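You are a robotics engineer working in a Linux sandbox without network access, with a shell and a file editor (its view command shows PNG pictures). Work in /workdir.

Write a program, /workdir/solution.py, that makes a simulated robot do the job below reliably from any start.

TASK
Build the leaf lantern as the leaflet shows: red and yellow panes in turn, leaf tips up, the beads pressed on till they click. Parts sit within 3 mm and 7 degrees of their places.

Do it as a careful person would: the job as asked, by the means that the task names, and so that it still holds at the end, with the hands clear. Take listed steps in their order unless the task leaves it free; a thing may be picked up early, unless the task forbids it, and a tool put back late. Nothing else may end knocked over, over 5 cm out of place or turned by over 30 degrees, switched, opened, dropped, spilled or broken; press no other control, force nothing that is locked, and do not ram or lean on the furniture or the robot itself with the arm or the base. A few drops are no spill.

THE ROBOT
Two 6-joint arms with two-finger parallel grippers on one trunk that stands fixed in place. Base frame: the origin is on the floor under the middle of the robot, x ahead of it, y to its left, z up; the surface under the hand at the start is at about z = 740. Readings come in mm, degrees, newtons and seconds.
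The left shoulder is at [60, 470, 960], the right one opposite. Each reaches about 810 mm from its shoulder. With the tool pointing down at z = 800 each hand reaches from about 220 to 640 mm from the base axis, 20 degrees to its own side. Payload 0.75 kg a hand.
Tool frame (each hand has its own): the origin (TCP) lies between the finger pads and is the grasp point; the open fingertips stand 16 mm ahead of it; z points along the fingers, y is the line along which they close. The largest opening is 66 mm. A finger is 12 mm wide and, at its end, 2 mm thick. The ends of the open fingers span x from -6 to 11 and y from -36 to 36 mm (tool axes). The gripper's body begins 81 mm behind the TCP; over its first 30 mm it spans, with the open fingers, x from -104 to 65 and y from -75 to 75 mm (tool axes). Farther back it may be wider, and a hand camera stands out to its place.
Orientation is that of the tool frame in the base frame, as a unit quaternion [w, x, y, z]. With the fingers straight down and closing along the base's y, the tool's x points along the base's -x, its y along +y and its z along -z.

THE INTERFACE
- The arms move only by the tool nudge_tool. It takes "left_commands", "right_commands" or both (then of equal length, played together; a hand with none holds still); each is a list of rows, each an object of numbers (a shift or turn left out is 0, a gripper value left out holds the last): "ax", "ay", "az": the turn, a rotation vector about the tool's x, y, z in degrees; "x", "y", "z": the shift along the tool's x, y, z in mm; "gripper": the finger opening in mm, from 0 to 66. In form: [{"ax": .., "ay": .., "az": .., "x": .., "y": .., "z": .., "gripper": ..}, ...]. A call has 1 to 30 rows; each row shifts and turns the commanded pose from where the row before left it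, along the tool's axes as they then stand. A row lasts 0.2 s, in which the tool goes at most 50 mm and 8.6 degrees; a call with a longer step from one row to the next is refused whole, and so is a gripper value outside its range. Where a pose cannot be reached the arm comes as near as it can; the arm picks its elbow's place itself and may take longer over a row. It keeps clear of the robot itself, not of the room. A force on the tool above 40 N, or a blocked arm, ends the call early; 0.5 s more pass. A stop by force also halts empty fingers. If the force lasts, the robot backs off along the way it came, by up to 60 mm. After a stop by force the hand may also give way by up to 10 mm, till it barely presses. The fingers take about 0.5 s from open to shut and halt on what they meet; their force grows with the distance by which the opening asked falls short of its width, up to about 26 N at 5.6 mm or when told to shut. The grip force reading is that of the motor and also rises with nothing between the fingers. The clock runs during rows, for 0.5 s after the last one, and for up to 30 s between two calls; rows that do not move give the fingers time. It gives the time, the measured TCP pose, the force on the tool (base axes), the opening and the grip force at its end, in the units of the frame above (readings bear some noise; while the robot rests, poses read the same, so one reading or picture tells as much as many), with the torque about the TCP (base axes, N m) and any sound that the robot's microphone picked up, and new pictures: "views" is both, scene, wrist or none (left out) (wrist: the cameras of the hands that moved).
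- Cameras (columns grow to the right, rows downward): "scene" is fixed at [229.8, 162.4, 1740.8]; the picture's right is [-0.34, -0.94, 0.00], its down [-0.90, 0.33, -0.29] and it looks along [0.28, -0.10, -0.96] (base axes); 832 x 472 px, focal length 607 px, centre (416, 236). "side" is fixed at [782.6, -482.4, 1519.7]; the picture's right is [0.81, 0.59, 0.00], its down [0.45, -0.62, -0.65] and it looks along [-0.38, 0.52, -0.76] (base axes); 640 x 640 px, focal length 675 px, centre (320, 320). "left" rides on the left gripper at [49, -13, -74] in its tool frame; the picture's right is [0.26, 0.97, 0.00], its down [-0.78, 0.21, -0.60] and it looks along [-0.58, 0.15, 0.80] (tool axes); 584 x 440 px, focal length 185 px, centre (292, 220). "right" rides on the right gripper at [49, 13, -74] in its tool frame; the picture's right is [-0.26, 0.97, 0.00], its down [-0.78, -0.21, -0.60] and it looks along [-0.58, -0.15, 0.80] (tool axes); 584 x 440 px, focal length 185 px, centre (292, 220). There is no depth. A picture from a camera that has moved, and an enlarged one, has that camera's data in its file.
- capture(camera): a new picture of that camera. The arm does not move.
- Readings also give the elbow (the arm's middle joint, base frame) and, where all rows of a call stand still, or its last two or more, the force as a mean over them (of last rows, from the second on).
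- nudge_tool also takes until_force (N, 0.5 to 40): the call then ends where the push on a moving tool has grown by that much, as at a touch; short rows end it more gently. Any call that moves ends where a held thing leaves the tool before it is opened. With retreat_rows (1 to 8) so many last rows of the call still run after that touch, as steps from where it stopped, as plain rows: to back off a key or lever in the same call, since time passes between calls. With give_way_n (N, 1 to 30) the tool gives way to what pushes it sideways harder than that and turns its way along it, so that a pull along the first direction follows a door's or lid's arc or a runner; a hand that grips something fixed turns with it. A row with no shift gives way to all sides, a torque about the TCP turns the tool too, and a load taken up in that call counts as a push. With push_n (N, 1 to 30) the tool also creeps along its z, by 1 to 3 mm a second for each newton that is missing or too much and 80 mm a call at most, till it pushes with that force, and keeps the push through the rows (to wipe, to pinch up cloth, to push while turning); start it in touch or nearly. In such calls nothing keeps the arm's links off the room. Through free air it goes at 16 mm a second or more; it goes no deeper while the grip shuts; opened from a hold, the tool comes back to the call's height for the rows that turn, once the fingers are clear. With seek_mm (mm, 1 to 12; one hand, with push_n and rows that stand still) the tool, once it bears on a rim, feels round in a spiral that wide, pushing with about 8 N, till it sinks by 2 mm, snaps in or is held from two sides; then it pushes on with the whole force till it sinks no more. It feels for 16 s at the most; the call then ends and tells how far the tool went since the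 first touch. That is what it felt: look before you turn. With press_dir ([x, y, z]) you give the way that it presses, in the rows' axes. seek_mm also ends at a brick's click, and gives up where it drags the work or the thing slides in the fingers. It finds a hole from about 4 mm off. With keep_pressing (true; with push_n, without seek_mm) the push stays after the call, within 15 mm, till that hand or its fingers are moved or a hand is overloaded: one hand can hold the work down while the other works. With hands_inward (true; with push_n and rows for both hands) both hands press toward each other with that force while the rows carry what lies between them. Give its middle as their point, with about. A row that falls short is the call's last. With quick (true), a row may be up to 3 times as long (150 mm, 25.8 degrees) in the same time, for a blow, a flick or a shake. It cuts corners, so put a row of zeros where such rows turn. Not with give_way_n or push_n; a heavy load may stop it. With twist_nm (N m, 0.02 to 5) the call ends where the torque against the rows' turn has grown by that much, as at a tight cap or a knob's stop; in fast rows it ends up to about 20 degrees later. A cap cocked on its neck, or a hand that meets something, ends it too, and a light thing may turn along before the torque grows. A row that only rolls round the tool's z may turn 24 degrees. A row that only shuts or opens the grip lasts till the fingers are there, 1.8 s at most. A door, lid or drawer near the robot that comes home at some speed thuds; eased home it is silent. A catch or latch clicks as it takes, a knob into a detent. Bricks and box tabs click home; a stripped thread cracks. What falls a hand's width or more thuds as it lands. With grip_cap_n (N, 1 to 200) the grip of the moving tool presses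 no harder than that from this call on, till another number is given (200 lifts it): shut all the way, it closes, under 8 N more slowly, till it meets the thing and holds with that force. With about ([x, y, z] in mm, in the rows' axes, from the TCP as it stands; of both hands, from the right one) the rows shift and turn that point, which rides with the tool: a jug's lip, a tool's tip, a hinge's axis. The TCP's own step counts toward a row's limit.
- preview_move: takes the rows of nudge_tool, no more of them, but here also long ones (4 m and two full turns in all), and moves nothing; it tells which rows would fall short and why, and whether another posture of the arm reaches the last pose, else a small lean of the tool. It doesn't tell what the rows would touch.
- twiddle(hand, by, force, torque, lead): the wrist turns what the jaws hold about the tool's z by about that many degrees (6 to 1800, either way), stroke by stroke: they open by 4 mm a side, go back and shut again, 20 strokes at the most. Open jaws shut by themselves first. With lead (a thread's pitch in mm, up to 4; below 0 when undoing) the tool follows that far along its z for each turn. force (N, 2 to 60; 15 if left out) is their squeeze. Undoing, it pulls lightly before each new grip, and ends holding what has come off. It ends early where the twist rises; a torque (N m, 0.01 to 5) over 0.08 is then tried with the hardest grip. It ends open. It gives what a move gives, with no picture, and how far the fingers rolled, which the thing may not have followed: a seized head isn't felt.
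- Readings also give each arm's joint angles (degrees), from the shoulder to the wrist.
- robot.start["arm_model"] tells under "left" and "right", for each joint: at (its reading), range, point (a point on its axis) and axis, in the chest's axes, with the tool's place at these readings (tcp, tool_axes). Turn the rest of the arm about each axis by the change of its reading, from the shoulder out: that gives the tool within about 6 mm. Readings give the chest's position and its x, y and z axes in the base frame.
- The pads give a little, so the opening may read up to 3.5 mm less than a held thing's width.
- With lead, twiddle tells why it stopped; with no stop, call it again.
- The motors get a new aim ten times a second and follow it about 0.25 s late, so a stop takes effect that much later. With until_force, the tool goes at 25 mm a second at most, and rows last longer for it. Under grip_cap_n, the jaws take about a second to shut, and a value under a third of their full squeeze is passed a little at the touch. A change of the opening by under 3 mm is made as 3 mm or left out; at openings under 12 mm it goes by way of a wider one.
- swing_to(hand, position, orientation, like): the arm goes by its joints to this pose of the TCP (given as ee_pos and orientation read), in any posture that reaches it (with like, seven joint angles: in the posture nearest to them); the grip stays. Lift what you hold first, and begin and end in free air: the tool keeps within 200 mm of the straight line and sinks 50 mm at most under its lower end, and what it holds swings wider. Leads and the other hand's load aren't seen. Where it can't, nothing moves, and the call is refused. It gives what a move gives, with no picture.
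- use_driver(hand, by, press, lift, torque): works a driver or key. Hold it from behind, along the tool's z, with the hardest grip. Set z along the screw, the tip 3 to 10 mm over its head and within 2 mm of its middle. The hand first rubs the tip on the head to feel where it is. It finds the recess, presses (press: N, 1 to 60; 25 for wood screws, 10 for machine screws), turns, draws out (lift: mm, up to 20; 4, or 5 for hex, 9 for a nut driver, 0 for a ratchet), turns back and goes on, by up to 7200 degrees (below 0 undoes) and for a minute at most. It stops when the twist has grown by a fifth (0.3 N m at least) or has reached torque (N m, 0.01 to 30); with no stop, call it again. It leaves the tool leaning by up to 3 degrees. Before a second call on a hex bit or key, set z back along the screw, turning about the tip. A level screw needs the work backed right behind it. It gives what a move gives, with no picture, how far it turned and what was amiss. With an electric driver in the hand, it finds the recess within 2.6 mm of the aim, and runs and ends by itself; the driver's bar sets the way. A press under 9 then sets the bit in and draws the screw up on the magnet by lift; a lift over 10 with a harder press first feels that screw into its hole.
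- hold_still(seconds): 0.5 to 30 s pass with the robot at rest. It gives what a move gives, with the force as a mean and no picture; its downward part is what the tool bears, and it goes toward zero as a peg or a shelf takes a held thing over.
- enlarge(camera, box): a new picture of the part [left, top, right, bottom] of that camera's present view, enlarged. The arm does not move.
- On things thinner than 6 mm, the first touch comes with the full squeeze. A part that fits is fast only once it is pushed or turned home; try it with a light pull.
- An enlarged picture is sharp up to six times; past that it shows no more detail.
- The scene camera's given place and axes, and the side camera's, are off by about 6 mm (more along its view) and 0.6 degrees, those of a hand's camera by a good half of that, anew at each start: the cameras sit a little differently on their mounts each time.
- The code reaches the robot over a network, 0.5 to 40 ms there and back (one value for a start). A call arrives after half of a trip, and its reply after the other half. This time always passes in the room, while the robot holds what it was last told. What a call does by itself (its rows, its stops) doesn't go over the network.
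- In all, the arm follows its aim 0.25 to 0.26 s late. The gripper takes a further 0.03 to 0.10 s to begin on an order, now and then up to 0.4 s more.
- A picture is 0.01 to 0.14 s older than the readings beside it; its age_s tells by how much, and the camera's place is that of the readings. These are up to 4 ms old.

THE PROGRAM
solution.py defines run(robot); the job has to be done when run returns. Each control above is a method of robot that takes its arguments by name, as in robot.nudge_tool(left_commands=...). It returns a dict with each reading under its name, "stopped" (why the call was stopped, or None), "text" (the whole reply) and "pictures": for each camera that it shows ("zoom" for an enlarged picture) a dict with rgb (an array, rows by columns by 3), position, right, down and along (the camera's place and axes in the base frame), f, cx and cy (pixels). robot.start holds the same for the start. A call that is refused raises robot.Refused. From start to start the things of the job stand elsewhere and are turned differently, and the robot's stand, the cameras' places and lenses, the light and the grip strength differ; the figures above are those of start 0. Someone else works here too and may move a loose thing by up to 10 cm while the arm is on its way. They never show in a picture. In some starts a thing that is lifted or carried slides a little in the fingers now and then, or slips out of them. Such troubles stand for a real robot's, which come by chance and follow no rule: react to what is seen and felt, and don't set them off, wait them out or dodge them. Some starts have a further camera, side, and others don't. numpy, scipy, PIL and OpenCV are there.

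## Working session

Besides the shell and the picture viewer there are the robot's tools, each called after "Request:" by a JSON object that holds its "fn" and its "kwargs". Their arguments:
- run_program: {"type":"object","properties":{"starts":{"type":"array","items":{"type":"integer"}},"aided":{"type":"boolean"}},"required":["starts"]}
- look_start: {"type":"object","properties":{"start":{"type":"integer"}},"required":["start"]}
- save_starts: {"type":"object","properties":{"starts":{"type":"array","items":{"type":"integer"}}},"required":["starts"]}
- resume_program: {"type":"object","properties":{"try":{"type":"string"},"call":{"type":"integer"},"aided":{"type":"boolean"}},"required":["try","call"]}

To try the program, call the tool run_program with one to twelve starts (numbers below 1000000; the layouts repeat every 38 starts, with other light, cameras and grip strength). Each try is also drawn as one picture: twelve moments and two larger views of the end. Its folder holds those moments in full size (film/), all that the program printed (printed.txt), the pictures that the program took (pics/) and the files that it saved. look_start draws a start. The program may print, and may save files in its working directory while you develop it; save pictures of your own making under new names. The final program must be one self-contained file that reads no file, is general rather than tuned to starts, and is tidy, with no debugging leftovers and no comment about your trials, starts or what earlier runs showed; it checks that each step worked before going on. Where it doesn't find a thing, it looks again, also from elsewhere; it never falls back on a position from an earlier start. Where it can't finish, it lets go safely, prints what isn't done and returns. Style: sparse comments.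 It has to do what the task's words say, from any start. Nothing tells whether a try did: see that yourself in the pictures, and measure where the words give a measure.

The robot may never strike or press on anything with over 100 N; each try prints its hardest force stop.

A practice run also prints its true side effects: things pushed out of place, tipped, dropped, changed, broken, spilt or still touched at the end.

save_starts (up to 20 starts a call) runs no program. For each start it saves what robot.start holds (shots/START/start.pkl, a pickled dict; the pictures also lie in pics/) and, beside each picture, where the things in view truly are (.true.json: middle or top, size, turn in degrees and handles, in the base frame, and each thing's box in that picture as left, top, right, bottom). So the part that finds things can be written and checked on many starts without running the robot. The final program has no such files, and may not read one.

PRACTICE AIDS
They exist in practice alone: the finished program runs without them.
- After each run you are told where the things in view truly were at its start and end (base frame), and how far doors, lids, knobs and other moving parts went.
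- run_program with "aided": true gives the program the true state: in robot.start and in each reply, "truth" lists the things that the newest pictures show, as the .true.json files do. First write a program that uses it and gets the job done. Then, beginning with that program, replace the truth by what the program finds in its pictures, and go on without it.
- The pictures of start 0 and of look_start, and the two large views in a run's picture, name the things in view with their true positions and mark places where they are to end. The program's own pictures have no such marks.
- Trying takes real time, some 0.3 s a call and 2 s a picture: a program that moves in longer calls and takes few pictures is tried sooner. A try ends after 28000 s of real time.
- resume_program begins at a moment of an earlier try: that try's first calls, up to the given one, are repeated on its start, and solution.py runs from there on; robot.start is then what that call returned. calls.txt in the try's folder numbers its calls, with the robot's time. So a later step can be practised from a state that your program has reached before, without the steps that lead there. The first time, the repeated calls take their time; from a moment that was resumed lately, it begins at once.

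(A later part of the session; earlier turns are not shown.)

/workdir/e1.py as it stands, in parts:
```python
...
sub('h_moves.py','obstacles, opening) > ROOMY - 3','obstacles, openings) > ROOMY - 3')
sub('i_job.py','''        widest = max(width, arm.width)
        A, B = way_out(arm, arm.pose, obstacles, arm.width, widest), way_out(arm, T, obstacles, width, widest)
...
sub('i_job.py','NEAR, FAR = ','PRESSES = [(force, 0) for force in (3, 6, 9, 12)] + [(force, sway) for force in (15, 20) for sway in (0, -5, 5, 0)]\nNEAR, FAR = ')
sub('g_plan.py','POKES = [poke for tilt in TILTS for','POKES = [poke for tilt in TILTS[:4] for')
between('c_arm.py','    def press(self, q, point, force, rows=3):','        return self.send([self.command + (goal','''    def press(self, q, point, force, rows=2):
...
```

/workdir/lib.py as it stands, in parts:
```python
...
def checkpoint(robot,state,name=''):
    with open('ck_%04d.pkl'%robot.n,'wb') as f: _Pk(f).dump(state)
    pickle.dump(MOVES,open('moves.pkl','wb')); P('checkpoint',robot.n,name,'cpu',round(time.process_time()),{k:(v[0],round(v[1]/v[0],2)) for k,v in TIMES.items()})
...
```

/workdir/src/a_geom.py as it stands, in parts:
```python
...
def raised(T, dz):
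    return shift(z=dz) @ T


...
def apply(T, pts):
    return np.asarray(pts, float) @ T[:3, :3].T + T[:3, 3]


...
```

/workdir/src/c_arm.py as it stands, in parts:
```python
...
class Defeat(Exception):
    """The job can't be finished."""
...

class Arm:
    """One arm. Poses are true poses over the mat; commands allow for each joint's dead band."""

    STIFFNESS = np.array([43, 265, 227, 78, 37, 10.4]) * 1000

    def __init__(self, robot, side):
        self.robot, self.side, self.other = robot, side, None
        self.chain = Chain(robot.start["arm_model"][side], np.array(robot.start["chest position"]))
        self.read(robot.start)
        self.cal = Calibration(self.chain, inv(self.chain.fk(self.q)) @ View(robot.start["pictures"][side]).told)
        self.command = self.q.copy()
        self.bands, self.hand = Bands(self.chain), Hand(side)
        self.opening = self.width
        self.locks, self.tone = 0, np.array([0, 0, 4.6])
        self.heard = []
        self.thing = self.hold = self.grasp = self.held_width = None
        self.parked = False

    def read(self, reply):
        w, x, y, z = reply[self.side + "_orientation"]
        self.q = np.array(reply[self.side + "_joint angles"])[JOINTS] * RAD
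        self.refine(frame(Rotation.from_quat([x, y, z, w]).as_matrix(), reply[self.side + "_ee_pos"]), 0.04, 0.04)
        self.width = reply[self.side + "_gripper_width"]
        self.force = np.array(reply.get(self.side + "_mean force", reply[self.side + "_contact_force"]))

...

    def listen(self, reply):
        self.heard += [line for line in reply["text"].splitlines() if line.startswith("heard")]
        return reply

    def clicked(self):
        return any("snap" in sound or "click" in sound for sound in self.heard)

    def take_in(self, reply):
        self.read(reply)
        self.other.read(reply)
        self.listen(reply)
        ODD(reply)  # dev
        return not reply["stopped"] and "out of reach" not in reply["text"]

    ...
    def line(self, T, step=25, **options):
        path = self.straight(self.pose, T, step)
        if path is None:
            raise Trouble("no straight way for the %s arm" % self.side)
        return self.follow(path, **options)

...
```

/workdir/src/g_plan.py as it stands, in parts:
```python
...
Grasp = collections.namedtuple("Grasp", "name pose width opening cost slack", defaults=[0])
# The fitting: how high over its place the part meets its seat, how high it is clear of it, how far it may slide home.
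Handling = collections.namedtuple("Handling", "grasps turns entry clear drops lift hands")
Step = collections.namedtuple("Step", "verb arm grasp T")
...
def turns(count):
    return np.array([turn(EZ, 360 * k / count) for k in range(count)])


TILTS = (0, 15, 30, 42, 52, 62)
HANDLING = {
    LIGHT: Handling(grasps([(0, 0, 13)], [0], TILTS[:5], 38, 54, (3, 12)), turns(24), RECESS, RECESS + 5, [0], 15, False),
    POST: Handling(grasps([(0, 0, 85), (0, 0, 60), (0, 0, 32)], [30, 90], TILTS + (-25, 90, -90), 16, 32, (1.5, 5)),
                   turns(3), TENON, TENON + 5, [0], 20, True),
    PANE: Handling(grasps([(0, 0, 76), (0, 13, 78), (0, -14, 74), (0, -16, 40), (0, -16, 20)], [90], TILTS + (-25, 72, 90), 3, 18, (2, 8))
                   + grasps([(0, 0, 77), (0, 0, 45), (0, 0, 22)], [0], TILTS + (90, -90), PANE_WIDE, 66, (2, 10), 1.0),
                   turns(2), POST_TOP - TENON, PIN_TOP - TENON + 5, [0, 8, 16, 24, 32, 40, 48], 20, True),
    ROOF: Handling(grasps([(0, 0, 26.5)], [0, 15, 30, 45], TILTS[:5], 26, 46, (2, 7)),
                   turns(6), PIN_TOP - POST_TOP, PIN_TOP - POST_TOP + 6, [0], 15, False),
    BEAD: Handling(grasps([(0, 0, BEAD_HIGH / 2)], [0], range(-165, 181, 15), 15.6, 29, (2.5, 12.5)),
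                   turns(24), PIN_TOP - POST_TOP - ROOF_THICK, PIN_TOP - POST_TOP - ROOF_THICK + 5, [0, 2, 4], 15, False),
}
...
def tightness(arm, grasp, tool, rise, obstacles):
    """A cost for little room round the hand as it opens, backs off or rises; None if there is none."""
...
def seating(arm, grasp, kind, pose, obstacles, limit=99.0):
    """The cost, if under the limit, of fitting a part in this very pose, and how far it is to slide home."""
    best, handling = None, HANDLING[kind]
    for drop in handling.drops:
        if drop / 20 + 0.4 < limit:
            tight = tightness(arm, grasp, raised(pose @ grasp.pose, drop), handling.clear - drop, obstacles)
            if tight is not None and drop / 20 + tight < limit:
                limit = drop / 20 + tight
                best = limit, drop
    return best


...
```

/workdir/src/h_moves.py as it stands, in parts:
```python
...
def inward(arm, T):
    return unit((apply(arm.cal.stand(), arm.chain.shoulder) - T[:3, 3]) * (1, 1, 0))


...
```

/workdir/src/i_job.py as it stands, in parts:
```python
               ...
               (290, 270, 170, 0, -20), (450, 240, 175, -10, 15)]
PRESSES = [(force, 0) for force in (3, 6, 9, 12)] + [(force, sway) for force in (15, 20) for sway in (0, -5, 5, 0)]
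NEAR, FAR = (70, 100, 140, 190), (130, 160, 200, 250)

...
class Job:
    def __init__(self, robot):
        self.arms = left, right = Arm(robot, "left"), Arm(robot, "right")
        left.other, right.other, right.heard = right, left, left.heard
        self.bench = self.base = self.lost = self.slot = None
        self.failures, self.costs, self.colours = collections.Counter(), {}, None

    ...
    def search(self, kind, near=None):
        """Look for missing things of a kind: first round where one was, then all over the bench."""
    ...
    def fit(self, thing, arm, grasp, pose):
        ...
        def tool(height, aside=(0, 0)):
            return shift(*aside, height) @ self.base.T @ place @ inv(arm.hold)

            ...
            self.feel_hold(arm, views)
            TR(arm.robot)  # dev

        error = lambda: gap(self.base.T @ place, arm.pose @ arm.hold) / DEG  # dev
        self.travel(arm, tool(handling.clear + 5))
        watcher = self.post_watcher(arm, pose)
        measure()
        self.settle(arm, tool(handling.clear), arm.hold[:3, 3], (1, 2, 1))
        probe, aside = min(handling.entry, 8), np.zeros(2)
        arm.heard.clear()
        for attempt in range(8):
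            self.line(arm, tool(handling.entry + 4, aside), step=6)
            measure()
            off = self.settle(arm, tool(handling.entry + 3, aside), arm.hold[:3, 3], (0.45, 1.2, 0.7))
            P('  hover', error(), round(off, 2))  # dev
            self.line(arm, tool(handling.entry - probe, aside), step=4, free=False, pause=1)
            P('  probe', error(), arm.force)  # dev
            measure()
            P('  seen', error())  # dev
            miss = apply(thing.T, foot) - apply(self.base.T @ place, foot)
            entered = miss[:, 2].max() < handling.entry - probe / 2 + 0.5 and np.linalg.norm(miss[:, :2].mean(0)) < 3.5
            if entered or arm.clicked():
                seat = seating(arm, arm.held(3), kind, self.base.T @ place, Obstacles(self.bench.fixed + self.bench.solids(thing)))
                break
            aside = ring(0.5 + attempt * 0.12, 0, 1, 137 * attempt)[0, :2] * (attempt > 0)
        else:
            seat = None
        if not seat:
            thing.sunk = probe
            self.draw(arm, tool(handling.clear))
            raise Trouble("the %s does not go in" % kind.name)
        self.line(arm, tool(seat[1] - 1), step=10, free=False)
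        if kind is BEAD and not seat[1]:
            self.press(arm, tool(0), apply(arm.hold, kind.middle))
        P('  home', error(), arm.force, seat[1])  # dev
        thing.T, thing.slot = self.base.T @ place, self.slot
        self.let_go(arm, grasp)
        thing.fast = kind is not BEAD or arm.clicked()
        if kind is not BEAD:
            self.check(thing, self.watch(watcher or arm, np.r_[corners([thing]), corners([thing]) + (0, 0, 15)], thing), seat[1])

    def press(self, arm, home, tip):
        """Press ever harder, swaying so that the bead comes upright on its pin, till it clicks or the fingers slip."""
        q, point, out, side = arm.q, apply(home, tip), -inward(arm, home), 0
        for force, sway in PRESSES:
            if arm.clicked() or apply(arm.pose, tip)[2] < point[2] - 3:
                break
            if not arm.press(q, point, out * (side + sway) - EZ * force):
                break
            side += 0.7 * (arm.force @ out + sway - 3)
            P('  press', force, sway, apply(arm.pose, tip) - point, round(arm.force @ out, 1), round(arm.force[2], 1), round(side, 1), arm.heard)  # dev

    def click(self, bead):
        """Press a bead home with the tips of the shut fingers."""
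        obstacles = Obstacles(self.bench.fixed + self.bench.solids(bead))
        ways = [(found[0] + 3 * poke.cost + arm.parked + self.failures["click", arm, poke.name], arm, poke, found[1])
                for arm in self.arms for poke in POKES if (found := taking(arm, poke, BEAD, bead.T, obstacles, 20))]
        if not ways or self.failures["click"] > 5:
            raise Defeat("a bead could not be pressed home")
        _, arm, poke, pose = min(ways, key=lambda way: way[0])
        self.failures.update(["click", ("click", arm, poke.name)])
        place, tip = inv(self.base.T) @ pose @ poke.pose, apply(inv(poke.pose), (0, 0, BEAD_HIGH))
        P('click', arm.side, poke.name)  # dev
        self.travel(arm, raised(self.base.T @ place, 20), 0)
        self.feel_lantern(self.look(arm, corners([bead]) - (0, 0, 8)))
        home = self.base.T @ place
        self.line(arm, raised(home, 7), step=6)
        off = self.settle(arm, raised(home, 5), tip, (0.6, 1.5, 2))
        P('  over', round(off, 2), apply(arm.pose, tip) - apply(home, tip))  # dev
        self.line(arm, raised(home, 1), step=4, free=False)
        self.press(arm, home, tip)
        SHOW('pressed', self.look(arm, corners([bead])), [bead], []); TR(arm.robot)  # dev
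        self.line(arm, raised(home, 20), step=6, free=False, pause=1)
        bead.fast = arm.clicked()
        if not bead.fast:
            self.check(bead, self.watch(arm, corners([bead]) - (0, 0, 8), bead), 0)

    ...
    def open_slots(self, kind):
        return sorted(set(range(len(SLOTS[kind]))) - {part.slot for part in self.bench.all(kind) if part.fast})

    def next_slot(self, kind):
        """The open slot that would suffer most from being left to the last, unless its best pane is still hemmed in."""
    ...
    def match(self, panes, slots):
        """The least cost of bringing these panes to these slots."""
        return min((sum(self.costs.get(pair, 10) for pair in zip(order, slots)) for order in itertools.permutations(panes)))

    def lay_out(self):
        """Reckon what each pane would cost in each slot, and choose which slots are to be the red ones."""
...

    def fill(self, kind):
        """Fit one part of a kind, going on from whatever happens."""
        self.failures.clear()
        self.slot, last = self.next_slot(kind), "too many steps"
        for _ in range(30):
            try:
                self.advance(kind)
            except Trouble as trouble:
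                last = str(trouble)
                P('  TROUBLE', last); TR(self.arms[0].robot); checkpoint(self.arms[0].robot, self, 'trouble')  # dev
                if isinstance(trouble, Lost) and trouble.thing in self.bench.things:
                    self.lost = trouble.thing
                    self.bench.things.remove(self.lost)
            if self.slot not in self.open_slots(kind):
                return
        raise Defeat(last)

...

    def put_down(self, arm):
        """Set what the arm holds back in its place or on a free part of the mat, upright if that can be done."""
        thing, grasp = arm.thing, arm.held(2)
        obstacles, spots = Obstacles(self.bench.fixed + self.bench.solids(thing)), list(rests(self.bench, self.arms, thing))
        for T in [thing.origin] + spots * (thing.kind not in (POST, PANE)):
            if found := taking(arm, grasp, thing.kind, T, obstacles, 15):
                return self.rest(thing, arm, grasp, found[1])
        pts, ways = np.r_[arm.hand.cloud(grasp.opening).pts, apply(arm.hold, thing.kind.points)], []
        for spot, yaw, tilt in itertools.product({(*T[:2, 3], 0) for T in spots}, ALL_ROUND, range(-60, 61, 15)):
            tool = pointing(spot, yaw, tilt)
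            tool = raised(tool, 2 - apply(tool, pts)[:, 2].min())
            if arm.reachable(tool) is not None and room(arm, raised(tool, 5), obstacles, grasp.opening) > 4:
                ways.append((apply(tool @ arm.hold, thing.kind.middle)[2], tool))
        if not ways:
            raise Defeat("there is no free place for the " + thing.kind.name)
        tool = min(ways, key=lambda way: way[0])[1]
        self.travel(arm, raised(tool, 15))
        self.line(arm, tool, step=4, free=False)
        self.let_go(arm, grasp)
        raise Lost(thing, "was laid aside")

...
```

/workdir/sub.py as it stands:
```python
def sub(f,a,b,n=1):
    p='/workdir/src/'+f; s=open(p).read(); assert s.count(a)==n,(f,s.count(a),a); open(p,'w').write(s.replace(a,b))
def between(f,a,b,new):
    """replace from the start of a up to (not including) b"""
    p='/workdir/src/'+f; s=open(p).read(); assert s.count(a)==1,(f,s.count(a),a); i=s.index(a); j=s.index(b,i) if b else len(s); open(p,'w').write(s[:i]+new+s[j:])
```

```bash
cd /workdir; cat > t29.py <<'EOF'
import re,glob,numpy as np
rows=[]
for f in sorted(glob.glob('runs/026_start*/log.txt')):
    cur=None
    for l in open(f):
        m=re.match(r'click (\w+) .*, (\d+)\)',l)
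        if m: cur=[f[14:16],m[1][0],int(m[2]),[]]; rows.append(cur)
        m=re.match(r'  press (\d+) (-?\d+) \[(.*?)\] (\S+) (\S+) (\S+) (.*)',l)
        if m and cur:
            d=np.array(m[3].split(),float); s=1 if cur[1]=='l' else -1
            out=np.array([0.75,-0.66*s]); cur[3].append((int(m[1]),int(m[2]),d[:2]@out,d[2],float(m[4]),float(m[5]),'snap' in m[7],'pop' in m[7]))
for r in sorted(rows,key=lambda r:r[2]):
    print(r[0],r[1],r[2],'OK ' if r[3] and r[3][-1][6] else '-- ',' '.join('%d:%+.0f/%+.0f%s'%(x[5],x[2],x[4],'P'*x[7]) for x in r[3]))
EOF
python3 t29.py
```

```text
43 r 0 OK  3:-1/+3 6:-1/+1 9:-4/-0 13:-6/+4
44 l 0 OK  5:-0/+2 7:+0/+3 13:-0/+9 13:+5/+6 11:+5/-5 15:-4/+8
44 l 0 OK  6:+1/-1 12:-1/+4 13:-2/+4 12:-1/+2
44 l 0 OK  8:+0/+2 12:-1/+4 11:-1/+1 14:-2/+4 16:-2/+4
44 l 0 OK  5:+0/-1 11:-2/+2 12:-4/+2 16:-4/+7
49 l 0 OK  9:+1/+7 3:+2/-6 9:-4/+2 15:-4/+7 15:-2/+4 16:-6/+2 12:-1/-0 17:-3/+5 18:-4/+2 19:-9/+7
49 l 0 OK  0:+0/-2 9:-3/+3 9:-5/+0 12:-7/+5 18:-7/+7 18:-9/+6 15:+1/+0
49 l 0 OK  3:-0/-2 9:-4/+4 11:-4/+3 13:-5/+4
50 l 0 OK  5:+0/-0 10:-2/+0 12:-5/+2 17:-6/+6
50 l 0 OK  3:-0/-1 8:-4/+2 10:-5/+1 15:-6/+5
51 l 0 OK  4:-0/+1 7:-2/+3 8:-3/+0 10:-5/+1 12:-7/+3
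51 l 0 OK  4:-1/+2 5:-2/-0 10:-4/+6 10:-4/-0 13:-5/+3
51 r 0 OK  3:-0/-4 11:-4/+5 12:-5/+5 14:-3/+6
51 r 0 OK  3:-0/-3 9:-3/+6 12:-3/+6 12:-2/+4
53 l 0 OK  0:-1/-4 6:-6/+7 6:-4/+0 7:-5/+3 15:-7/+7 14:-9/+1 11:-3/+1 12:-6/+3
53 l 0 OK  6:-0/+7 2:+1/-5 4:-5/-4 10:-9/+6 11:-9/+2 15:-13/+14P 9:-0/-6P 13:-7/+7P
53 l 0 OK  3:+0/-3 9:-5/+2 13:-7/+2
53 l 0 --  1:-0/+2 1:-2/+1 0:-5/+0
53 l 0 OK  1:-1/-5 10:-5/+6 10:-5/+1 14:-7/+6
53 l 0 OK  9:-0/+2 11:-1/+3 14:-2/+5 13:-2/+3
43 r 15 OK  7:-0/+5 6:-1/-3 12:-5/+6 11:-5/+2 11:-6/-3 18:-15/+10 11:-4/-4 17:-9/+2 22:-13/+8 23:-16/+10 14:-4/+0
43 r 15 OK  3:+1/-3 10:-4/+2 14:-6/+2 18:-7/+5 18:-8/-0 23:-17/+3
43 l 15 OK  0:-1/-8 12:-9/+4 15:-9/+6 14:-9/+3 19:-9/+6 19:-12/+6 13:-4/-4 19:-9/-0 24:-14/+6
44 l 15 --  2:-0/+1 7:-2/+4 11:-3/+0 16:-4/+6 18:-4/+8 17:-6/+1 12:-3/-2 18:-5/+6 19:-6/-1 25:-12/+12 16:-3/-4 23:-6/+4
44 l 15 OK  8:+1/+4 10:+1/+3 13:-0/+0 16:-2/+6 19:-2/+4 19:-6/+7 13:-0/-5 18:-5/+3
49 l 15 OK  4:-0/+6 4:+1/+4 3:-0/-4 12:-5/+5 13:-5/+6 15:-7/+4 9:-2/-5 15:-7/+2 20:-9/+9 20:-9/+5 14:-4/-4
49 l 15 --  6:-0/+5 9:+0/+2 11:-0/+4 14:-1/+4 16:-2/+0 18:-7/+8 11:+1/-2 16:-4/-0 22:-6/+7 23:-8/+7 17:-1/+2 20:-2/+2
50 r 15 OK  6:-1/+4 8:-1/+2 12:-2/+1 15:-3/+6 17:-4/+4 18:-7/+5 13:-2/-5 18:-6/+3 24:-9/+1 27:-16/+6
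50 r 15 OK  6:+1/+2 10:-0/+4 11:-1/+0 16:-3/+4 19:-4/+5 20:-8/+4 14:-2/-2 19:-6/-1 26:-9/+5
50 l 15 OK  5:+0/+2 9:-1/+3 13:-3/+5 13:-2/+3 15:-3/+1 18:-8/+5 13:-3/-2 17:-5/+4 22:-6/+6 24:-9/+4 17:-4/+2
51 r 15 --  9:+1/+7 5:+1/-3 9:-3/-3 15:-8/+8 15:-7/+2 18:-13/+4 15:-6/+2 17:-7/+2 22:-10/+3 24:-14/+8 17:-7/-3 19:-12/-2
51 r 15 --  6:+0/+1 11:-2/+3 14:-3/+6 13:-3/+1 17:-4/+1 20:-11/+5 13:-5/-2 18:-8/+4 25:-10/+8 25:-13/+2 18:-7/-1 24:-11/+1
53 l 15 --  10:+0/+5 9:-0/+2 10:-1/+2 15:-2/+3 17:-2/+2 19:-9/+5 14:-4/-1 18:-5/+3 22:-7/+4 25:-11/+8 17:-4/-1 22:-5/+4
53 l 15 OK  4:-1/+2 9:-3/+2 14:-4/+0 16:-7/+4 19:-8/+4 23:-14/+6 15:-7/-1
43 r 30 --  6:+2/+3 11:+1/+5 13:+0/+4 15:-2/+0 19:-5/+7 20:-8/+0 15:-5/+2 19:-6/+2 25:-8/+5 27:-11/+4 19:-8/+2 25:-8/+1
43 r 30 OK  5:+0/-1 12:-3/+6 13:-3/+2 13:-6/-2 20:-10/+2 24:-13/+10 15:-6/+2 19:-6/+1 25:-8/+8 26:-9/+8 17:-4/-3
43 r 30 --  6:+0/+3 9:-2/+7 6:-3/-4 14:-7/+4 16:-7/+3 18:-12/+6 12:-6/+1 16:-7/+2 21:-9/+2 22:-16/+5
43 l 30 --  7:+0/+4 9:-1/+1 12:-3/-1 16:-6/+5 18:-7/+3 20:-11/+6 14:-6/-2 19:-8/+3 24:-10/+8 26:-12/+5 17:-7/-1 22:-8/+2
43 r 30 --  0:-1/-6 10:-6/+5 13:-7/+8 11:-7/-1 16:-9/+3 18:-12/+6 13:-7/+1 17:-9/+7 21:-9/+2 23:-12/+4 15:-9/-4 22:-11/+9
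44 l 30 OK  7:+2/+4 9:-1/-1 14:-3/+4 16:-4/+5 19:-5/+5 19:-7/+10
49 l 30 OK  5:-0/-1 11:-4/+3 14:-4/+6 15:-5/+5
49 l 30 OK  6:+1/+2 10:-0/+4 13:-2/+2 16:-5/+4 18:-5/+4 19:-7/+9
50 l 30 OK  5:+1/-0 11:-2/+2 14:-5/+2 17:-5/+9
51 r 30 OK  1:-0/-6 13:-4/+3 15:-6/+6 18:-7/+7 17:-6/+0 16:-18/+2
51 l 30 --  7:+0/+7 6:+0/-3 12:-4/+0 16:-6/+5 17:-7/+6 13:-16/-1
51 r 30 OK  6:+1/+1 11:-1/+3 14:-4/+2 17:-4/+5 19:-5/+5 21:-7/+6 14:-3/+1 18:-3/+3 23:-4/+7 23:-6/+8
51 r 30 --  5:+0/-3 12:-3/+5 14:-4/+5 16:-5/+3 19:-6/+6 21:-8/+6 14:-3/+1 17:-4/+1 24:-6/+5 25:-9/+8 17:-4/-4 24:-7/+3
43 r 42 --  7:+1/+2 11:-2/+5 12:-4/+1 16:-6/+1 20:-8/+5 21:-13/+3
43 l 42 OK  5:+1/+2 11:+0/+2 13:-3/+4
51 l 42 --  7:-0/+4 10:-1/+2 13:-3/+2 15:-5/+5 19:-6/+6 20:-8/+4 10:-10/-2
```

```bash
cd /workdir; cat > t30.py <<'EOF'
import re,glob,numpy as np,sys
K=sys.argv[1]
rows=[]
for f in sorted(glob.glob('runs/02[456]_start*/log.txt')):
    kind=None; last=None
    for l in open(f):
        m=re.match(r'(tea|post|pane|roof|bead) ',l)
        if m: kind=m[1]
        m=re.match(r'  (hover|seen|home|TROUBLE) ',l)
        if m and kind==K:
            if m[1]=='seen': last=np.array(re.search(r'\[(.*?)\]',l)[1].split(),float)
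            elif last is not None: rows.append((last[2],np.hypot(*last[:2]),np.hypot(*last[3:5]),m[1],f[5:16])); last=None
rows.sort()
print(len(rows))
print(' | '.join('%.1f %.1f %d %s'%(r[0],r[1],r[2],{'home':'Y','hover':'n','TROUBLE':'T'}[r[3]]) for r in rows))
EOF
python3 t30.py bead; python3 t30.py post;  python3 t30.py pane; python3 t30.py roof
```

```text
105
0.1 1.3 0 Y | 0.6 1.0 0 Y | 0.7 1.5 0 Y | 0.7 0.2 0 Y | 0.8 0.3 0 Y | 0.8 0.9 0 Y | 0.8 0.4 0 Y | 0.9 0.4 0 Y | 0.9 0.8 0 Y | 0.9 1.2 0 Y | 1.0 1.0 0 Y | 1.0 0.4 0 Y | 1.0 0.4 0 Y | 1.0 1.2 0 Y | 1.0 0.7 0 Y | 1.0 0.9 0 T | 1.0 0.6 0 Y | 1.0 0.9 0 Y | 1.0 0.1 0 Y | 1.0 0.9 0 Y | 1.1 1.3 0 Y | 1.1 0.2 0 Y | 1.1 0.7 0 Y | 1.1 1.3 0 Y | 1.1 1.1 0 Y | 1.1 0.3 0 Y | 1.1 1.2 0 Y | 1.2 0.1 0 Y | 1.2 0.4 0 Y | 1.2 0.6 0 Y | 1.2 0.9 0 Y | 1.2 0.6 0 Y | 1.2 0.9 0 Y | 1.2 0.3 0 Y | 1.2 0.5 0 Y | 1.3 0.5 0 Y | 1.3 0.5 0 Y | 1.3 2.1 0 Y | 1.3 1.0 0 Y | 1.3 1.1 1 Y | 1.3 1.0 0 Y | 1.3 1.5 0 Y | 1.3 0.5 0 Y | 1.3 0.3 0 Y | 1.4 0.5 0 Y | 1.4 1.4 0 Y | 1.4 0.6 0 Y | 1.4 0.7 0 Y | 1.4 1.3 0 Y | 1.5 0.4 0 Y | 1.5 0.9 0 Y | 1.5 0.2 0 Y | 1.5 0.4 0 Y | 1.5 0.6 0 Y | 1.6 0.6 0 Y | 1.6 0.7 0 Y | 1.6 0.8 0 Y | 1.6 0.2 0 Y | 1.7 0.7 0 Y | 1.8 0.7 0 Y | 1.8 1.0 0 Y | 2.1 0.6 0 Y | 2.2 0.8 0 Y | 2.2 0.2 0 Y | 2.2 0.5 0 Y | 2.3 0.6 0 Y | 2.3 0.6 0 Y | 2.4 1.1 0 Y | 2.4 1.3 0 Y | 2.4 1.4 0 Y | 2.6 0.8 0 Y | 2.6 1.2 0 Y | 2.6 0.7 0 Y | 3.4 0.5 1 Y | 4.2 0.8 0 Y | 4.8 2.3 0 Y | 5.0 1.5 0 Y | 5.4 1.3 2 n | 5.4 0.0 0 T | 5.6 1.0 0 n | 5.6 1.5 0 n | 6.1 1.4 0 n | 7.0 3.3 2 n | 7.1 1.2 0 n | 7.2 1.8 0 n | 7.2 1.3 0 n | 7.4 0.8 1 n | 7.9 1.5 0 n | 8.0 0.4 0 n | 8.0 1.3 1 n | 8.0 2.2 0 n | 8.1 0.5 0 n | 8.1 1.6 0 n | 8.1 0.8 1 n | 8.1 2.7 0 n | 8.2 3.1 0 n | 8.3 1.9 0 n | 8.3 3.4 0 n | 8.3 1.8 1 n | 8.3 3.4 0 n | 8.3 1.1 0 n | 8.4 1.9 0 n | 15.4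 3.2 1 T | 15.5 2.8 1 n | 15.6 2.8 1 n
171
-0.3 0.3 0 Y | 0.2 0.4 0 Y | 0.2 0.7 0 Y | 0.4 0.6 0 Y | 0.6 0.6 0 Y | 0.6 0.9 0 Y | 1.1 0.5 0 Y | 1.4 0.6 0 Y | 1.6 0.4 0 Y | 1.8 0.3 0 Y | 1.8 0.2 0 Y | 1.9 0.3 0 Y | 2.0 0.7 0 Y | 2.0 1.1 0 Y | 2.0 0.2 0 Y | 2.1 0.4 0 Y | 2.2 0.2 0 Y | 2.4 0.2 0 Y | 2.5 0.1 0 Y | 2.5 0.2 0 Y | 2.5 0.2 0 Y | 2.7 1.0 0 Y | 2.7 0.2 0 Y | 2.8 0.3 0 Y | 2.8 0.7 0 Y | 2.9 0.3 0 Y | 2.9 0.4 0 Y | 2.9 0.5 0 Y | 2.9 0.3 0 Y | 2.9 0.3 0 Y | 2.9 0.3 0 Y | 3.0 0.2 0 Y | 3.0 0.4 0 Y | 3.0 0.0 0 Y | 3.1 0.5 0 Y | 3.2 1.1 0 Y | 3.2 0.5 0 Y | 3.3 0.5 0 Y | 3.3 0.1 0 Y | 3.3 0.5 0 Y | 3.4 0.5 0 Y | 3.4 0.5 0 Y | 3.5 0.2 0 Y | 3.5 0.3 0 Y | 3.5 0.3 0 Y | 3.6 0.8 1 Y | 3.6 0.3 0 Y | 3.6 0.0 0 Y | 3.6 0.1 0 Y | 3.6 0.3 0 Y | 3.7 0.3 0 Y | 3.7 0.6 0 Y | 3.7 0.7 0 Y | 3.7 0.5 0 Y | 3.9 0.4 0 Y | 3.9 0.5 0 Y | 3.9 0.4 0 Y | 3.9 0.2 0 Y | 3.9 0.9 0 Y | 4.0 0.2 0 Y | 4.0 0.3 0 Y | 4.0 0.5 0 Y | 4.0 0.7 0 Y | 4.0 1.1 0 Y | 4.0 0.1 0 Y | 4.0 0.4 0 Y | 4.1 0.6 0 Y | 4.1 0.4 0 Y | 4.1 0.3 0 Y | 4.1 0.5 0 Y | 4.2 0.2 0 Y | 4.2 0.5 0 Y | 4.2 0.7 0 Y | 4.2 0.2 0 Y | 4.2 0.4 0 Y | 4.2 0.4 0 Y | 4.3 0.2 0 Y | 4.3 0.9 0 Y | 4.3 0.5 0 Y | 4.3 0.6 0 Y | 4.3 0.3 0 Y | 4.3 0.4 0 Y | 4.4 0.4 0 Y | 4.4 1.0 0 Y | 4.4 0.1 0 Y | 4.4 0.4 0 Y | 4.4 0.6 0 Y | 4.5 0.3 0 Y | 4.5 0.3 0 Y | 4.5 0.3 0 Y | 4.5 0.2 0 Y | 4.5 0.5 0 Y | 4.5 0.3 0 Y | 4.6 0.2 0 Y | 4.7 0.7 0 Y | 4.7 0.6 0 Y | 4.8 0.4 0 Y | 4.9 0.5 0 Y | 4.9 0.5 0 Y | 4.9 0.3 0 Y | 4.9 1.1 0 Y | 5.0 1.1 1 Y | 5.0 0.3 0 Y | 5.0 0.3 0 Y | 5.2 1.1 0 Y | 5.2 0.7 0 Y | 5.2 0.6 0 Y | 5.3 0.2 0 Y | 5.3 0.3 0 Y | 5.4 0.4 0 Y | 5.4 0.7 0 Y | 5.4 0.1 0 Y | 5.4 0.4 1 Y | 5.5 0.4 0 Y | 5.5 0.4 0 Y | 5.5 0.2 0 Y | 5.5 0.5 0 Y | 5.6 0.4 0 Y | 5.6 0.7 0 Y | 5.9 1.3 1 Y | 5.9 0.2 0 Y | 6.0 0.4 0 Y | 6.2 0.9 0 Y | 6.2 0.1 0 Y | 6.4 0.2 0 Y | 6.5 0.8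 0 Y | 7.8 0.6 0 Y | 8.7 1.5 0 n | 9.1 0.6 0 n | 11.3 3.7 0 n | 11.8 3.1 0 n | 11.8 2.3 0 n | 12.0 5.1 0 n | 12.0 1.8 0 n | 12.0 2.0 0 n | 12.1 2.9 0 n | 12.2 2.2 0 n | 12.2 2.3 0 n | 12.3 4.4 0 n | 12.3 1.0 1 n | 12.3 2.3 1 n | 12.3 2.8 0 n | 12.5 3.5 0 n | 12.5 3.7 0 n | 12.6 3.4 0 n | 12.6 2.5 0 n | 12.6 5.9 0 n | 12.8 4.7 2 n | 12.8 2.5 0 n | 12.9 4.7 0 n | 12.9 3.7 0 n | 12.9 2.1 0 n | 12.9 3.3 0 n | 13.0 1.9 2 n | 13.1 3.0 1 n | 13.1 3.4 0 n | 13.1 1.6 0 n | 13.1 2.3 1 n | 13.2 4.0 0 n | 13.2 1.6 0 n | 13.3 1.9 2 n | 13.4 2.1 1 n | 13.4 3.5 0 n | 13.7 1.7 1 n | 13.8 5.8 1 n | 13.8 3.0 0 n | 13.9 3.1 0 n | 14.7 5.1 0 n | 14.8 4.3 0 n | 15.5 3.6 0 T | 15.8 3.1 1 n
122
73.6 2.9 0 Y | 74.3 1.0 0 Y | 77.0 1.8 1 Y | 77.2 1.2 0 Y | 77.8 1.2 0 Y | 78.2 0.4 0 Y | 78.2 2.2 0 Y | 78.2 1.2 0 Y | 78.3 0.7 0 Y | 78.3 0.9 0 Y | 78.3 0.8 0 Y | 78.4 1.1 0 Y | 78.5 1.9 0 Y | 78.6 1.0 0 Y | 78.6 0.8 0 Y | 78.7 0.7 0 Y | 78.7 0.7 0 Y | 78.7 0.7 0 Y | 78.9 2.3 0 Y | 79.0 0.6 0 Y | 79.0 2.5 0 Y | 79.1 0.8 0 Y | 79.2 1.1 0 Y | 79.3 0.7 0 Y | 79.3 0.3 0 Y | 79.4 1.3 0 Y | 79.5 1.4 0 Y | 79.7 1.4 0 Y | 79.8 0.9 0 Y | 79.8 0.5 0 Y | 79.8 2.7 0 Y | 79.8 2.1 0 Y | 79.9 0.8 0 Y | 80.0 1.3 0 Y | 80.2 1.4 0 Y | 80.3 1.5 0 Y | 80.3 0.8 0 Y | 80.3 1.7 0 Y | 80.4 0.9 0 Y | 80.5 1.3 0 Y | 80.6 1.1 0 Y | 80.7 1.4 0 Y | 80.8 1.0 0 Y | 80.8 1.2 0 Y | 80.8 1.0 0 Y | 80.9 0.4 0 Y | 80.9 1.1 0 Y | 80.9 0.4 0 Y | 81.0 1.3 0 Y | 81.1 1.2 0 Y | 81.1 0.8 0 Y | 81.2 2.0 0 Y | 81.2 0.7 0 Y | 81.3 1.6 0 Y | 81.3 0.7 0 Y | 81.3 0.8 0 Y | 81.3 1.0 0 Y | 81.3 1.8 0 Y | 81.4 0.5 0 Y | 81.4 0.8 0 Y | 81.4 0.6 0 Y | 81.4 0.7 0 Y | 81.5 1.1 0 Y | 81.5 1.3 0 Y | 81.6 0.1 0 Y | 81.6 1.0 0 Y | 81.7 0.3 0 Y | 81.7 0.8 0 Y | 81.7 0.6 0 Y | 81.8 0.7 0 Y | 81.8 1.1 0 Y | 81.8 0.8 0 Y | 81.8 1.5 0 Y | 81.8 1.5 0 Y | 81.8 0.2 0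 Y | 81.9 1.3 0 Y | 82.0 0.8 0 Y | 82.0 0.3 0 Y | 82.0 1.1 0 Y | 82.0 1.6 0 Y | 82.0 0.7 0 Y | 82.0 0.6 0 Y | 82.1 1.1 0 Y | 82.1 0.6 0 Y | 82.2 0.4 0 Y | 82.2 0.6 0 Y | 82.3 0.1 0 Y | 82.3 0.9 0 Y | 82.3 0.6 0 Y | 82.4 0.6 0 Y | 82.5 2.0 0 Y | 82.5 0.5 0 Y | 82.5 1.7 0 Y | 82.6 0.5 0 Y | 82.7 1.1 0 Y | 82.7 0.7 0 Y | 82.7 1.4 0 Y | 82.8 1.0 0 Y | 82.8 0.4 0 Y | 82.9 0.5 0 Y | 83.0 0.4 0 Y | 83.0 1.2 0 Y | 83.0 0.5 0 Y | 83.1 0.8 0 Y | 83.1 1.5 0 Y | 83.2 1.5 0 Y | 83.3 0.6 0 Y | 83.4 0.4 0 Y | 83.8 0.9 0 Y | 83.8 0.5 0 Y | 83.8 0.9 0 Y | 83.9 0.3 0 Y | 84.0 0.7 0 Y | 84.0 0.6 0 Y | 84.4 0.8 0 Y | 84.6 0.0 0 Y | 85.7 0.7 0 Y | 86.8 1.0 0 n | 88.7 1.1 0 n | 89.8 4.4 1 n | 90.0 1.8 0 n | 90.3 3.0 0 n
19
3.8 0.7 0 Y | 4.4 0.4 0 Y | 5.1 0.7 0 Y | 5.5 0.9 0 Y | 5.5 0.5 0 Y | 5.6 0.4 0 Y | 5.7 0.7 0 Y | 5.8 2.1 0 Y | 5.9 0.9 0 Y | 6.3 0.8 0 Y | 6.9 0.9 0 Y | 7.1 0.3 0 Y | 8.0 1.0 0 Y | 8.3 0.9 0 Y | 9.2 0.3 0 Y | 10.4 1.1 0 Y | 10.7 0.9 4 n | 11.0 1.0 0 Y | 14.7 3.4 0 n
```

```bash
cd /workdir; cp -r src src_bak4; python3 - <<'EOF'
from sub import *
sub('g_plan.py','''# The fitting: how high over its place the part meets its seat, how high it is clear of it, how far it may slide home.
''','''# The fitting: how high over its place the part meets its seat and is clear of it; the cost of letting it slide home so far.
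''')
sub('g_plan.py','RECESS, RECESS + 5, [0], 15, False','RECESS, RECESS + 5, {0: 0}, 15, False')
sub('g_plan.py','TENON, TENON + 5, [0], 20, True','TENON, TENON + 5, {0: 0}, 20, True')
sub('g_plan.py','PIN_TOP - TENON + 5, [0, 8, 16, 24, 32, 40, 48], 20, True','PIN_TOP - TENON + 5, {d: d / 20 for d in range(0, 49, 8)}, 20, True')
sub('g_plan.py','PIN_TOP - POST_TOP + 6, [0], 15, False','PIN_TOP - POST_TOP + 6, {0: 0}, 15, False')
sub('g_plan.py','''turns(24), PIN_TOP - POST_TOP - ROOF_THICK, PIN_TOP - POST_TOP - ROOF_THICK + 5, [0, 2, 4], 15, False''','''turns(24), PIN_FREE, PIN_FREE + 5, {0: 0, 2: 2, 4: 2.2}, 15, False''')
sub('g_plan.py','''TILTS = (0, 15''','''PIN_FREE = PIN_TOP - POST_TOP - ROOF_THICK
TILTS = (0, 15''')
sub('g_plan.py','''    for drop in handling.drops:
        if drop / 20 + 0.4 < limit:
            tight = tightness(arm, grasp, raised(pose @ grasp.pose, drop), handling.clear - drop, obstacles)
            if tight is not None and drop / 20 + tight < limit:
                limit = drop / 20 + tight
''','''    for drop, cost in handling.drops.items():
        if cost + 0.4 < limit:
            tight = tightness(arm, grasp, raised(pose @ grasp.pose, drop), handling.clear - drop, obstacles)
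            if tight is not None and cost + tight < limit:
                limit = cost + tight
''')
sub('i_job.py','''PRESSES = [(force, 0) for force in (3, 6, 9, 12)] + [(force, sway) for force in (15, 20) for sway in (0, -5, 5, 0)]
''','''PRESSES = [(force, 0) for force in (3, 6, 9, 12, 15, 19)]
SWAYS = [(19, pull) for pull in (2.5, 5, 7.5, 10, 5, 0, -3, 0)]
''')
between('i_job.py','    def press(self, arm, home, tip):','    def click(self, bead):','''    def press(self, arm, home, tip, forces):
        """Bear on a bead with these forces, down and toward the shoulder, till it clicks."""
        q, point, toward = arm.q, apply(home, tip), inward(arm, home)
        for down, pull in forces:
            off = apply(arm.pose, tip) - point
            if arm.heard["snap"] > self.snaps or off[2] < -5:
                break
            if off @ toward > 8 and pull > 5:
                continue
            if not arm.press(q, point, toward * pull - EZ * down):
                break
            P('  press', down, pull, apply(arm.pose, tip) - point, round(arm.force @ -toward, 1), round(arm.force[2], 1), dict(arm.heard))  # dev

''')
sub('i_job.py','self.press(arm, tool(0), apply(arm.hold, kind.middle))','self.press(arm, tool(0), apply(arm.hold, kind.middle), PRESSES)')
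sub('i_job.py','''        self.press(arm, home, tip)
''','''        self.press(arm, home, tip, PRESSES + SWAYS * (not bead.fast or poke.cost > 0))
''')
EOF
grep -n "heard\|clicked" src/*.py; cat src/z_main.py
```

```text
src/c_arm.py:225:        self.heard = []
src/c_arm.py:243:        self.heard += [line for line in reply["text"].splitlines() if line.startswith("heard")]
src/c_arm.py:246:    def clicked(self):
src/c_arm.py:247:        return any("snap" in sound or "click" in sound for sound in self.heard)
src/i_job.py:44:        left.other, right.other, right.heard = right, left, left.heard
src/i_job.py:358:        arm.heard.clear()
src/i_job.py:370:            if entered or arm.clicked():
src/i_job.py:386:        thing.fast = kind is not BEAD or arm.clicked()
src/i_job.py:395:            if arm.heard["snap"] > self.snaps or off[2] < -5:
src/i_job.py:401:            P('  press', down, pull, apply(arm.pose, tip) - point, round(arm.force @ -toward, 1), round(arm.force[2], 1), dict(arm.heard))  # dev
src/i_job.py:424:        bead.fast = arm.clicked()


def run(robot):
    robot = Counted(robot)  # dev
    job = Job(robot)
    try:
        job.survey()
        checkpoint(robot, job, 'survey')  # dev
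        job.build()
    except (Trouble, Defeat, robot.Refused) as problem:
        print("Stopped: %s." % problem)
        P("Stopped: %s." % problem)  # dev
    job.finish()
    TR(robot, 'end'); checkpoint(robot, job, 'end')  # dev
    print("Not fitted: %s." % job.undone() if job.undone() else "The lantern is built.")
```

```bash
cd /workdir; python3 - <<'EOF'
from sub import *
between('c_arm.py','    def listen(self, reply):','    def take_in(self, reply):','')
sub('c_arm.py','''class Arm:
''','''class Ears:
    """Whether a click was heard lately, and how many beads are on, going by their clicks and pops."""

    def __init__(self):
        self.clicked, self.beads_on = False, 0

    def listen(self, reply):
        heard = " ".join(line for line in reply["text"].splitlines() if line.startswith("heard"))
        clicks = heard.count("snap") + heard.count("click")
        self.clicked |= clicks > 0
        self.beads_on = max(0, self.beads_on + clicks - heard.count("pop"))
        return reply


class Arm:
''')
sub('c_arm.py','''    def __init__(self, robot, side):
        self.robot, self.side, self.other = robot, side, None''','''    def __init__(self, robot, side, ears):
        self.robot, self.side, self.ears, self.other = robot, side, ears, None''')
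sub('c_arm.py','''        self.heard = []
''','')
import re
s=open('src/c_arm.py').read().replace('self.listen(','self.ears.listen('); open('src/c_arm.py','w').write(s)
sub('i_job.py','''        self.arms = left, right = Arm(robot, "left"), Arm(robot, "right")
        left.other, right.other, right.heard = right, left, left.heard
''','''        self.ears = Ears()
        self.arms = left, right = Arm(robot, "left", self.ears), Arm(robot, "right", self.ears)
        left.other, right.other = right, left
''')
sub('i_job.py','''        arm.heard.clear()
''','''        self.ears.clicked = False
''')
sub('i_job.py','if entered or arm.clicked():','if entered or self.ears.clicked:')
sub('i_job.py','kind is not BEAD or arm.clicked()','kind is not BEAD or self.ears.clicked')
sub('i_job.py','arm.heard["snap"] > self.snaps or','self.ears.clicked or')
sub('i_job.py','dict(arm.heard))','self.ears.clicked, self.ears.beads_on)')
sub('i_job.py','''            entered = miss[:, 2].max() < handling.entry - probe / 2 + 0.5 and np.linalg.norm(miss[:, :2].mean(0)) < 3.5
''','''            entered = miss[:, 2].max() < handling.entry - enough and np.linalg.norm(miss[:, :2].mean(0)) < 3.5
''')
sub('i_job.py','''        probe, aside = min(handling.entry, 8), np.zeros(2)
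''','''        probe, aside = min(handling.entry, 8), np.zeros(2)
        enough = 5 if kind is BEAD else probe / 2 - 0.5
''')
sub('i_job.py','PRESSES + SWAYS * (not bead.fast or poke.cost > 0))','PRESSES + SWAYS * (poke.cost > 0 or not bead.fast))')
sub('i_job.py','''        bead.fast = arm.clicked()
        if not bead.fast:
''','''        bead.fast |= self.ears.clicked
        if not self.ears.clicked:
''')
between('i_job.py','    def fill(self, kind):','    def put_down(self, arm):','''    def attempt(self, step, *arguments):
        """Take a step, and tell what went wrong in it."""
        try:
            step(*arguments)
        except Trouble as trouble:
            P('  TROUBLE', trouble); TR(self.arms[0].robot)  # dev
            if isinstance(trouble, Lost) and trouble.thing in self.bench.things:
                self.lost = trouble.thing
                self.bench.things.remove(self.lost)
            checkpoint(self.arms[0].robot, self, 'trouble')  # dev
            return str(trouble)

    def fill(self, kind):
        """Fit all parts of a kind, going on from whatever happens."""
        while self.open_slots(kind):
            self.failures.clear()
            self.slot, last = self.next_slot(kind), "too many steps"
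            for _ in range(30):
                last = self.attempt(self.advance, kind) or last
                if self.slot not in self.open_slots(kind):
                    break
            else:
                raise Defeat(last)
            checkpoint(self.arms[0].robot, self, '%s %d' % (kind.name, self.slot))  # dev

    def build(self):
        self.fill(LIGHT)
        self.fill(POST)
        self.lay_out()
        self.fill(PANE)
        self.fill(ROOF)
        self.ears.beads_on = 0
        if len(self.bench.all(BEAD)) < 6:
            self.search(BEAD)
        self.fill(BEAD)
        for n in range(18):
            if self.ears.beads_on >= 6:
                return
            self.failures.clear()
            self.ears.clicked = False
            self.attempt(self.click, self.bench.all(BEAD)[n % 6])
            self.fill(BEAD)
        raise Defeat("a bead came loose and could not be pressed home")

''')
EOF
grep -n "lay_out" src/*.py; sed -n '/def lay_out/,/def plan/p' src/i_job.py
```

```text
src/i_job.py:492:    def lay_out(self):
src/i_job.py:569:        self.lay_out()
    def lay_out(self):
        """Reckon what each pane would cost in each slot, and choose which slots are to be the red ones."""
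        panes, bench = self.bench.all(PANE), copy.copy(self.bench)
        for pane, k in itertools.product(panes, range(6)):
            bench.things = [t for t in self.bench.things if t is pane or t not in panes]
            found = best_route(bench, self.arms, {pane: 0}, self.base.T @ SLOTS[PANE][k], collections.Counter())
            self.costs[pane, k] = found[2] if found else 80
        reds, yellows = self.bench.all(PANE, "red"), self.bench.all(PANE, "yellow")
        first = min((0, 1), key=lambda k: self.match(reds, range(k, 6, 2)) + self.match(yellows, range(1 - k, 6, 2)))
        self.colours = ["red" if k % 2 == first else "yellow" for k in range(6)]

    def plan(self, loose, kind, slot):
```

```bash
cd /workdir; grep -B16 -A3 'binds' runs/026_start40/log.txt | cut -c1-150; echo; grep -B14 -A12 'held thing left' runs/026_start44/log.txt | cut -c1-150; echo;  grep -B75 'post does not go in' runs/026_start44/log.txt | grep -E '^post|hover|seen|probe|hold|grip|draw' | cut -c1-150
```

```text
  seen [-0.22  0.02  3.93  0.02  0.3  -0.12]
  home [-0.01  0.97  0.49  0.04  0.1  -0.03] [ 1.6 -0.5  5.7] 0
  watch [-0.18  0.37 -0.31 -0.    0.    0.52] 0.97 43
  check [-0.27  0.26  0.02  0.03  0.01  0.11] 0.68 0.69 110
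   T  base 482,140/-91/0 | po@150 r61 z16 t0 | po@209 r62 z16 t0 | po@269 r62 z16 t0 | po@29 r63 z16 t0 | po@329 r62 z16 t0 | po@89 r62 z16 t0
    #74
checkpoint 306 post 3 cpu 28 {'swi': (2, 0.99), 'nud': (182, 2.51), 'cap': (69, 1.08), 'enl': (53, 1.05)}
pane 4 from [ 555.25 -165.08    0.04] 92.5 [('take', 'r', ((0, 0, 76), 90, 52), 0), ('fit', 'r', ((0, 0, 76), 90, 52), 0)]
  locate pane [-0.03  0.2   0.03 -0.03 -0.54  0.6 ] 0.58 330 True
    #75
  locate pane [-0.19 -0.15  0.09 -0.16 -0.02  0.54] 0.52 315 True
    #76
  grip right 1.7 1.11 [-0.61 -0.47 -1.    0.2   0.38  0.23]
  draw [ -1.26  -0.35 -20.02  -0.09   0.16   0.09] 1
  draw [ -1.01  -1.12 -19.6   -0.3   -0.04   0.24] 2
  draw [ -0.56  -1.61 -18.77  -0.44  -0.     0.18] 3
  TROUBLE a part binds in its seat
   T  base 482,140/-91/0 | po@150 r61 z16 t0 | po@209 r62 z16 t0 | po@269 r62 z16 t0 | po@29 r63 z16 t0 | po@329 r62 z16 t0 | po@89 r62 z16 t0
checkpoint 326 trouble cpu 63 {'swi': (2, 0.99), 'nud': (198, 2.73), 'cap': (71, 1.07), 'enl': (55, 1.04)}
pane 4 from [ 555.33 -166.63    0.23] 92.6 [('take', 'r', ((0, -14, 74), 90, 52), 0), ('fit', 'r', ((0, -14, 74), 90, 52), 0)]

checkpoint 591 pane 3 cpu 97 {'swi': (2, 0.88), 'nud': (353, 2.68), 'cap': (126, 0.99), 'enl': (110, 0.94)}
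pane 1 from [449.92 -79.81   0.03] 5.0 [('take', 'l', ((0, 0, 76), 90, 42), 0), ('fit', 'l', ((0, 0, 76), 90, 42), 0)]
  locate pane [ 0.18  0.    0.07  0.31 -0.06 -0.17] 0.5 356 True
    #167
  locate pane [-0.09  0.33  0.11  0.25  0.06 -0.02] 0.53 346 True
    #168
  grip left 1.8 1.01 [-0.33 -0.76  0.16  0.25  0.15  0.11]
  draw [  0.74  -1.11 -11.     0.05  -0.06  -0.21] 0
  draw [ 0.52 -0.14 -6.24  0.28  0.04  0.19] 0
  draw [-1.52  1.17 -4.4   0.63  0.62 -0.12] 0
  draw [0.2  0.26 0.34 0.26 0.14 0.08] 0
  hold pane [-0.19 -0.27 -0.17  0.33  0.06  0.23] 0.55 0.55 289 2
    #169
pane 1 from [450.03 -79.72  20.54] 3.3 [('fit', 'l', ((0, 0, 76), 90, 42), 1)]
  !! stopped in row 5 (left hand): the held thing left the tool; the commanded pose is now the measured one stopped in row 5 (left hand): the held thi
  TROUBLE the pane slipped out of the fingers
   T  base 482,140/-90/0 | pa@240 r54 z29 t0 | pa@300 r54 z29 t0 | pa@359 r54 z29 t0 | po@150 r62 z16 t0 | po@211 r62 z16 t0 | po@270 r62 z16 t0 | po@
checkpoint 612 trouble cpu 100 {'swi': (3, 0.8), 'nud': (367, 2.63), 'cap': (129, 0.98), 'enl': (113, 0.93)}
   cand pane 446.0 -78.0 0.53 [449.69 -81.37   0.02] 0 0.75 416
  search pane []
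   T  base 482,140/-90/0 | pa@240 r54 z29 t0 | pa@300 r54 z29 t0 | pa@359 r54 z29 t0 | po@150 r62 z16 t0 | po@211 r62 z16 t0 | po@270 r62 z16 t0 | po@
    #170
pane 1 from [449.69 -81.37   0.02] 4.7 [('take', 'l', ((0, 0, 76), 90, 42), 0), ('fit', 'l', ((0, 0, 76), 90, 42), 0)]
  locate pane [ 0.75 -0.01  0.1   0.19 -0.75 -0.04] 0.52 354 True
    #171
  locate pane [0.15 0.04 0.1  0.06 0.   0.08] 0.54 338 True
    #172

  hover [-0.96  0.58 16.4  -0.03 -0.01  0.22] 1.17
  probe [ 1.58 -2.35 12.44 -0.77 -0.68  0.32] [ 1.6 -1.9 11.6]
  hold post [ 0.57  0.25 -0.76  0.38  3.3  -0.14] 0.59 0.58 129 2
  seen [-1.07  1.63 13.04  1.78  1.4   0.48]
  hold post [ 0.06  0.14 -0.65 -0.16 -0.74  0.39] 0.51 0.5 123 2
  hover [ 0.17 -0.4  15.55 -0.48 -0.43  0.02] 0.93
  probe [ 3.43 -3.82 13.44 -0.87 -0.84  0.08] [-5.2  4.1  6.4]
  hold post [ 0.8  -0.2  -0.21  0.25  1.43  0.24] 0.52 0.5 125 2
  seen [ 2.06 -2.25 13.87  0.16  0.06 -0.21]
  hold post [ 0.11 -0.13  0.05  0.03  1.66 -0.16] 0.55 0.55 127 2
  hover [ 0.82  0.19 14.79  0.33  0.09 -0.04] 1.23
  probe [ 3.87 -5.1  13.   -0.94 -0.75  0.14] [ 3.5 -4.2 13.8]
  hold post [ 0.74 -0.21 -0.29 -0.22  1.87  0.55] 0.49 0.52 129 2
  seen [ 3.   -2.57 13.18  0.78 -0.06 -0.2 ]
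  hold post [-0.51 -0.12 -0.43 -0.31  1.83 -0.14] 0.58 0.5 130 2
  hover [-1.31 -0.6  15.18  0.46 -0.1   0.06] 1.27
  probe [ 1.97 -5.1  13.51 -0.77 -0.86  0.01] [ 2.2 -2.6 12. ]
  hold post [ 0.6   0.02 -0.59  0.29  1.81  0.2 ] 0.51 0.51 132 2
  seen [ 0.46 -2.92 13.83  0.61  0.34 -0.14]
  hold post [ 0.04  0.08 -0.14 -0.   -0.22  0.04] 0.47 0.46 129 2
  hover [ 1.32 -0.81 16.01 -0.4  -0.59 -0.05] 1.02
  probe [ 4.84 -4.79 13.88 -0.89 -0.93  0.07] [-5.2  4.6  6.1]
  hold post [ 0.18  0.   -0.86  0.22  2.18  0.23] 0.49 0.49 134 2
  seen [ 3.32 -2.69 14.78  0.79  0.39 -0.06]
  hold post [ 0.29 -0.07  0.27 -0.07  2.2  -0.43] 0.57 0.54 135 2
  hover [-0.14  0.94 15.6   0.65 -0.25 -0.07] 0.99
  probe [ 2.33 -4.06 14.13 -0.7  -0.78 -0.15] [ 2.  -2.9 10.7]
  hold post [ 0.14  0.27 -1.27  0.35  0.81  0.02] 0.46 0.47 134 2
  seen [ 1.97 -3.   15.54 -0.29 -0.09 -0.2 ]
```

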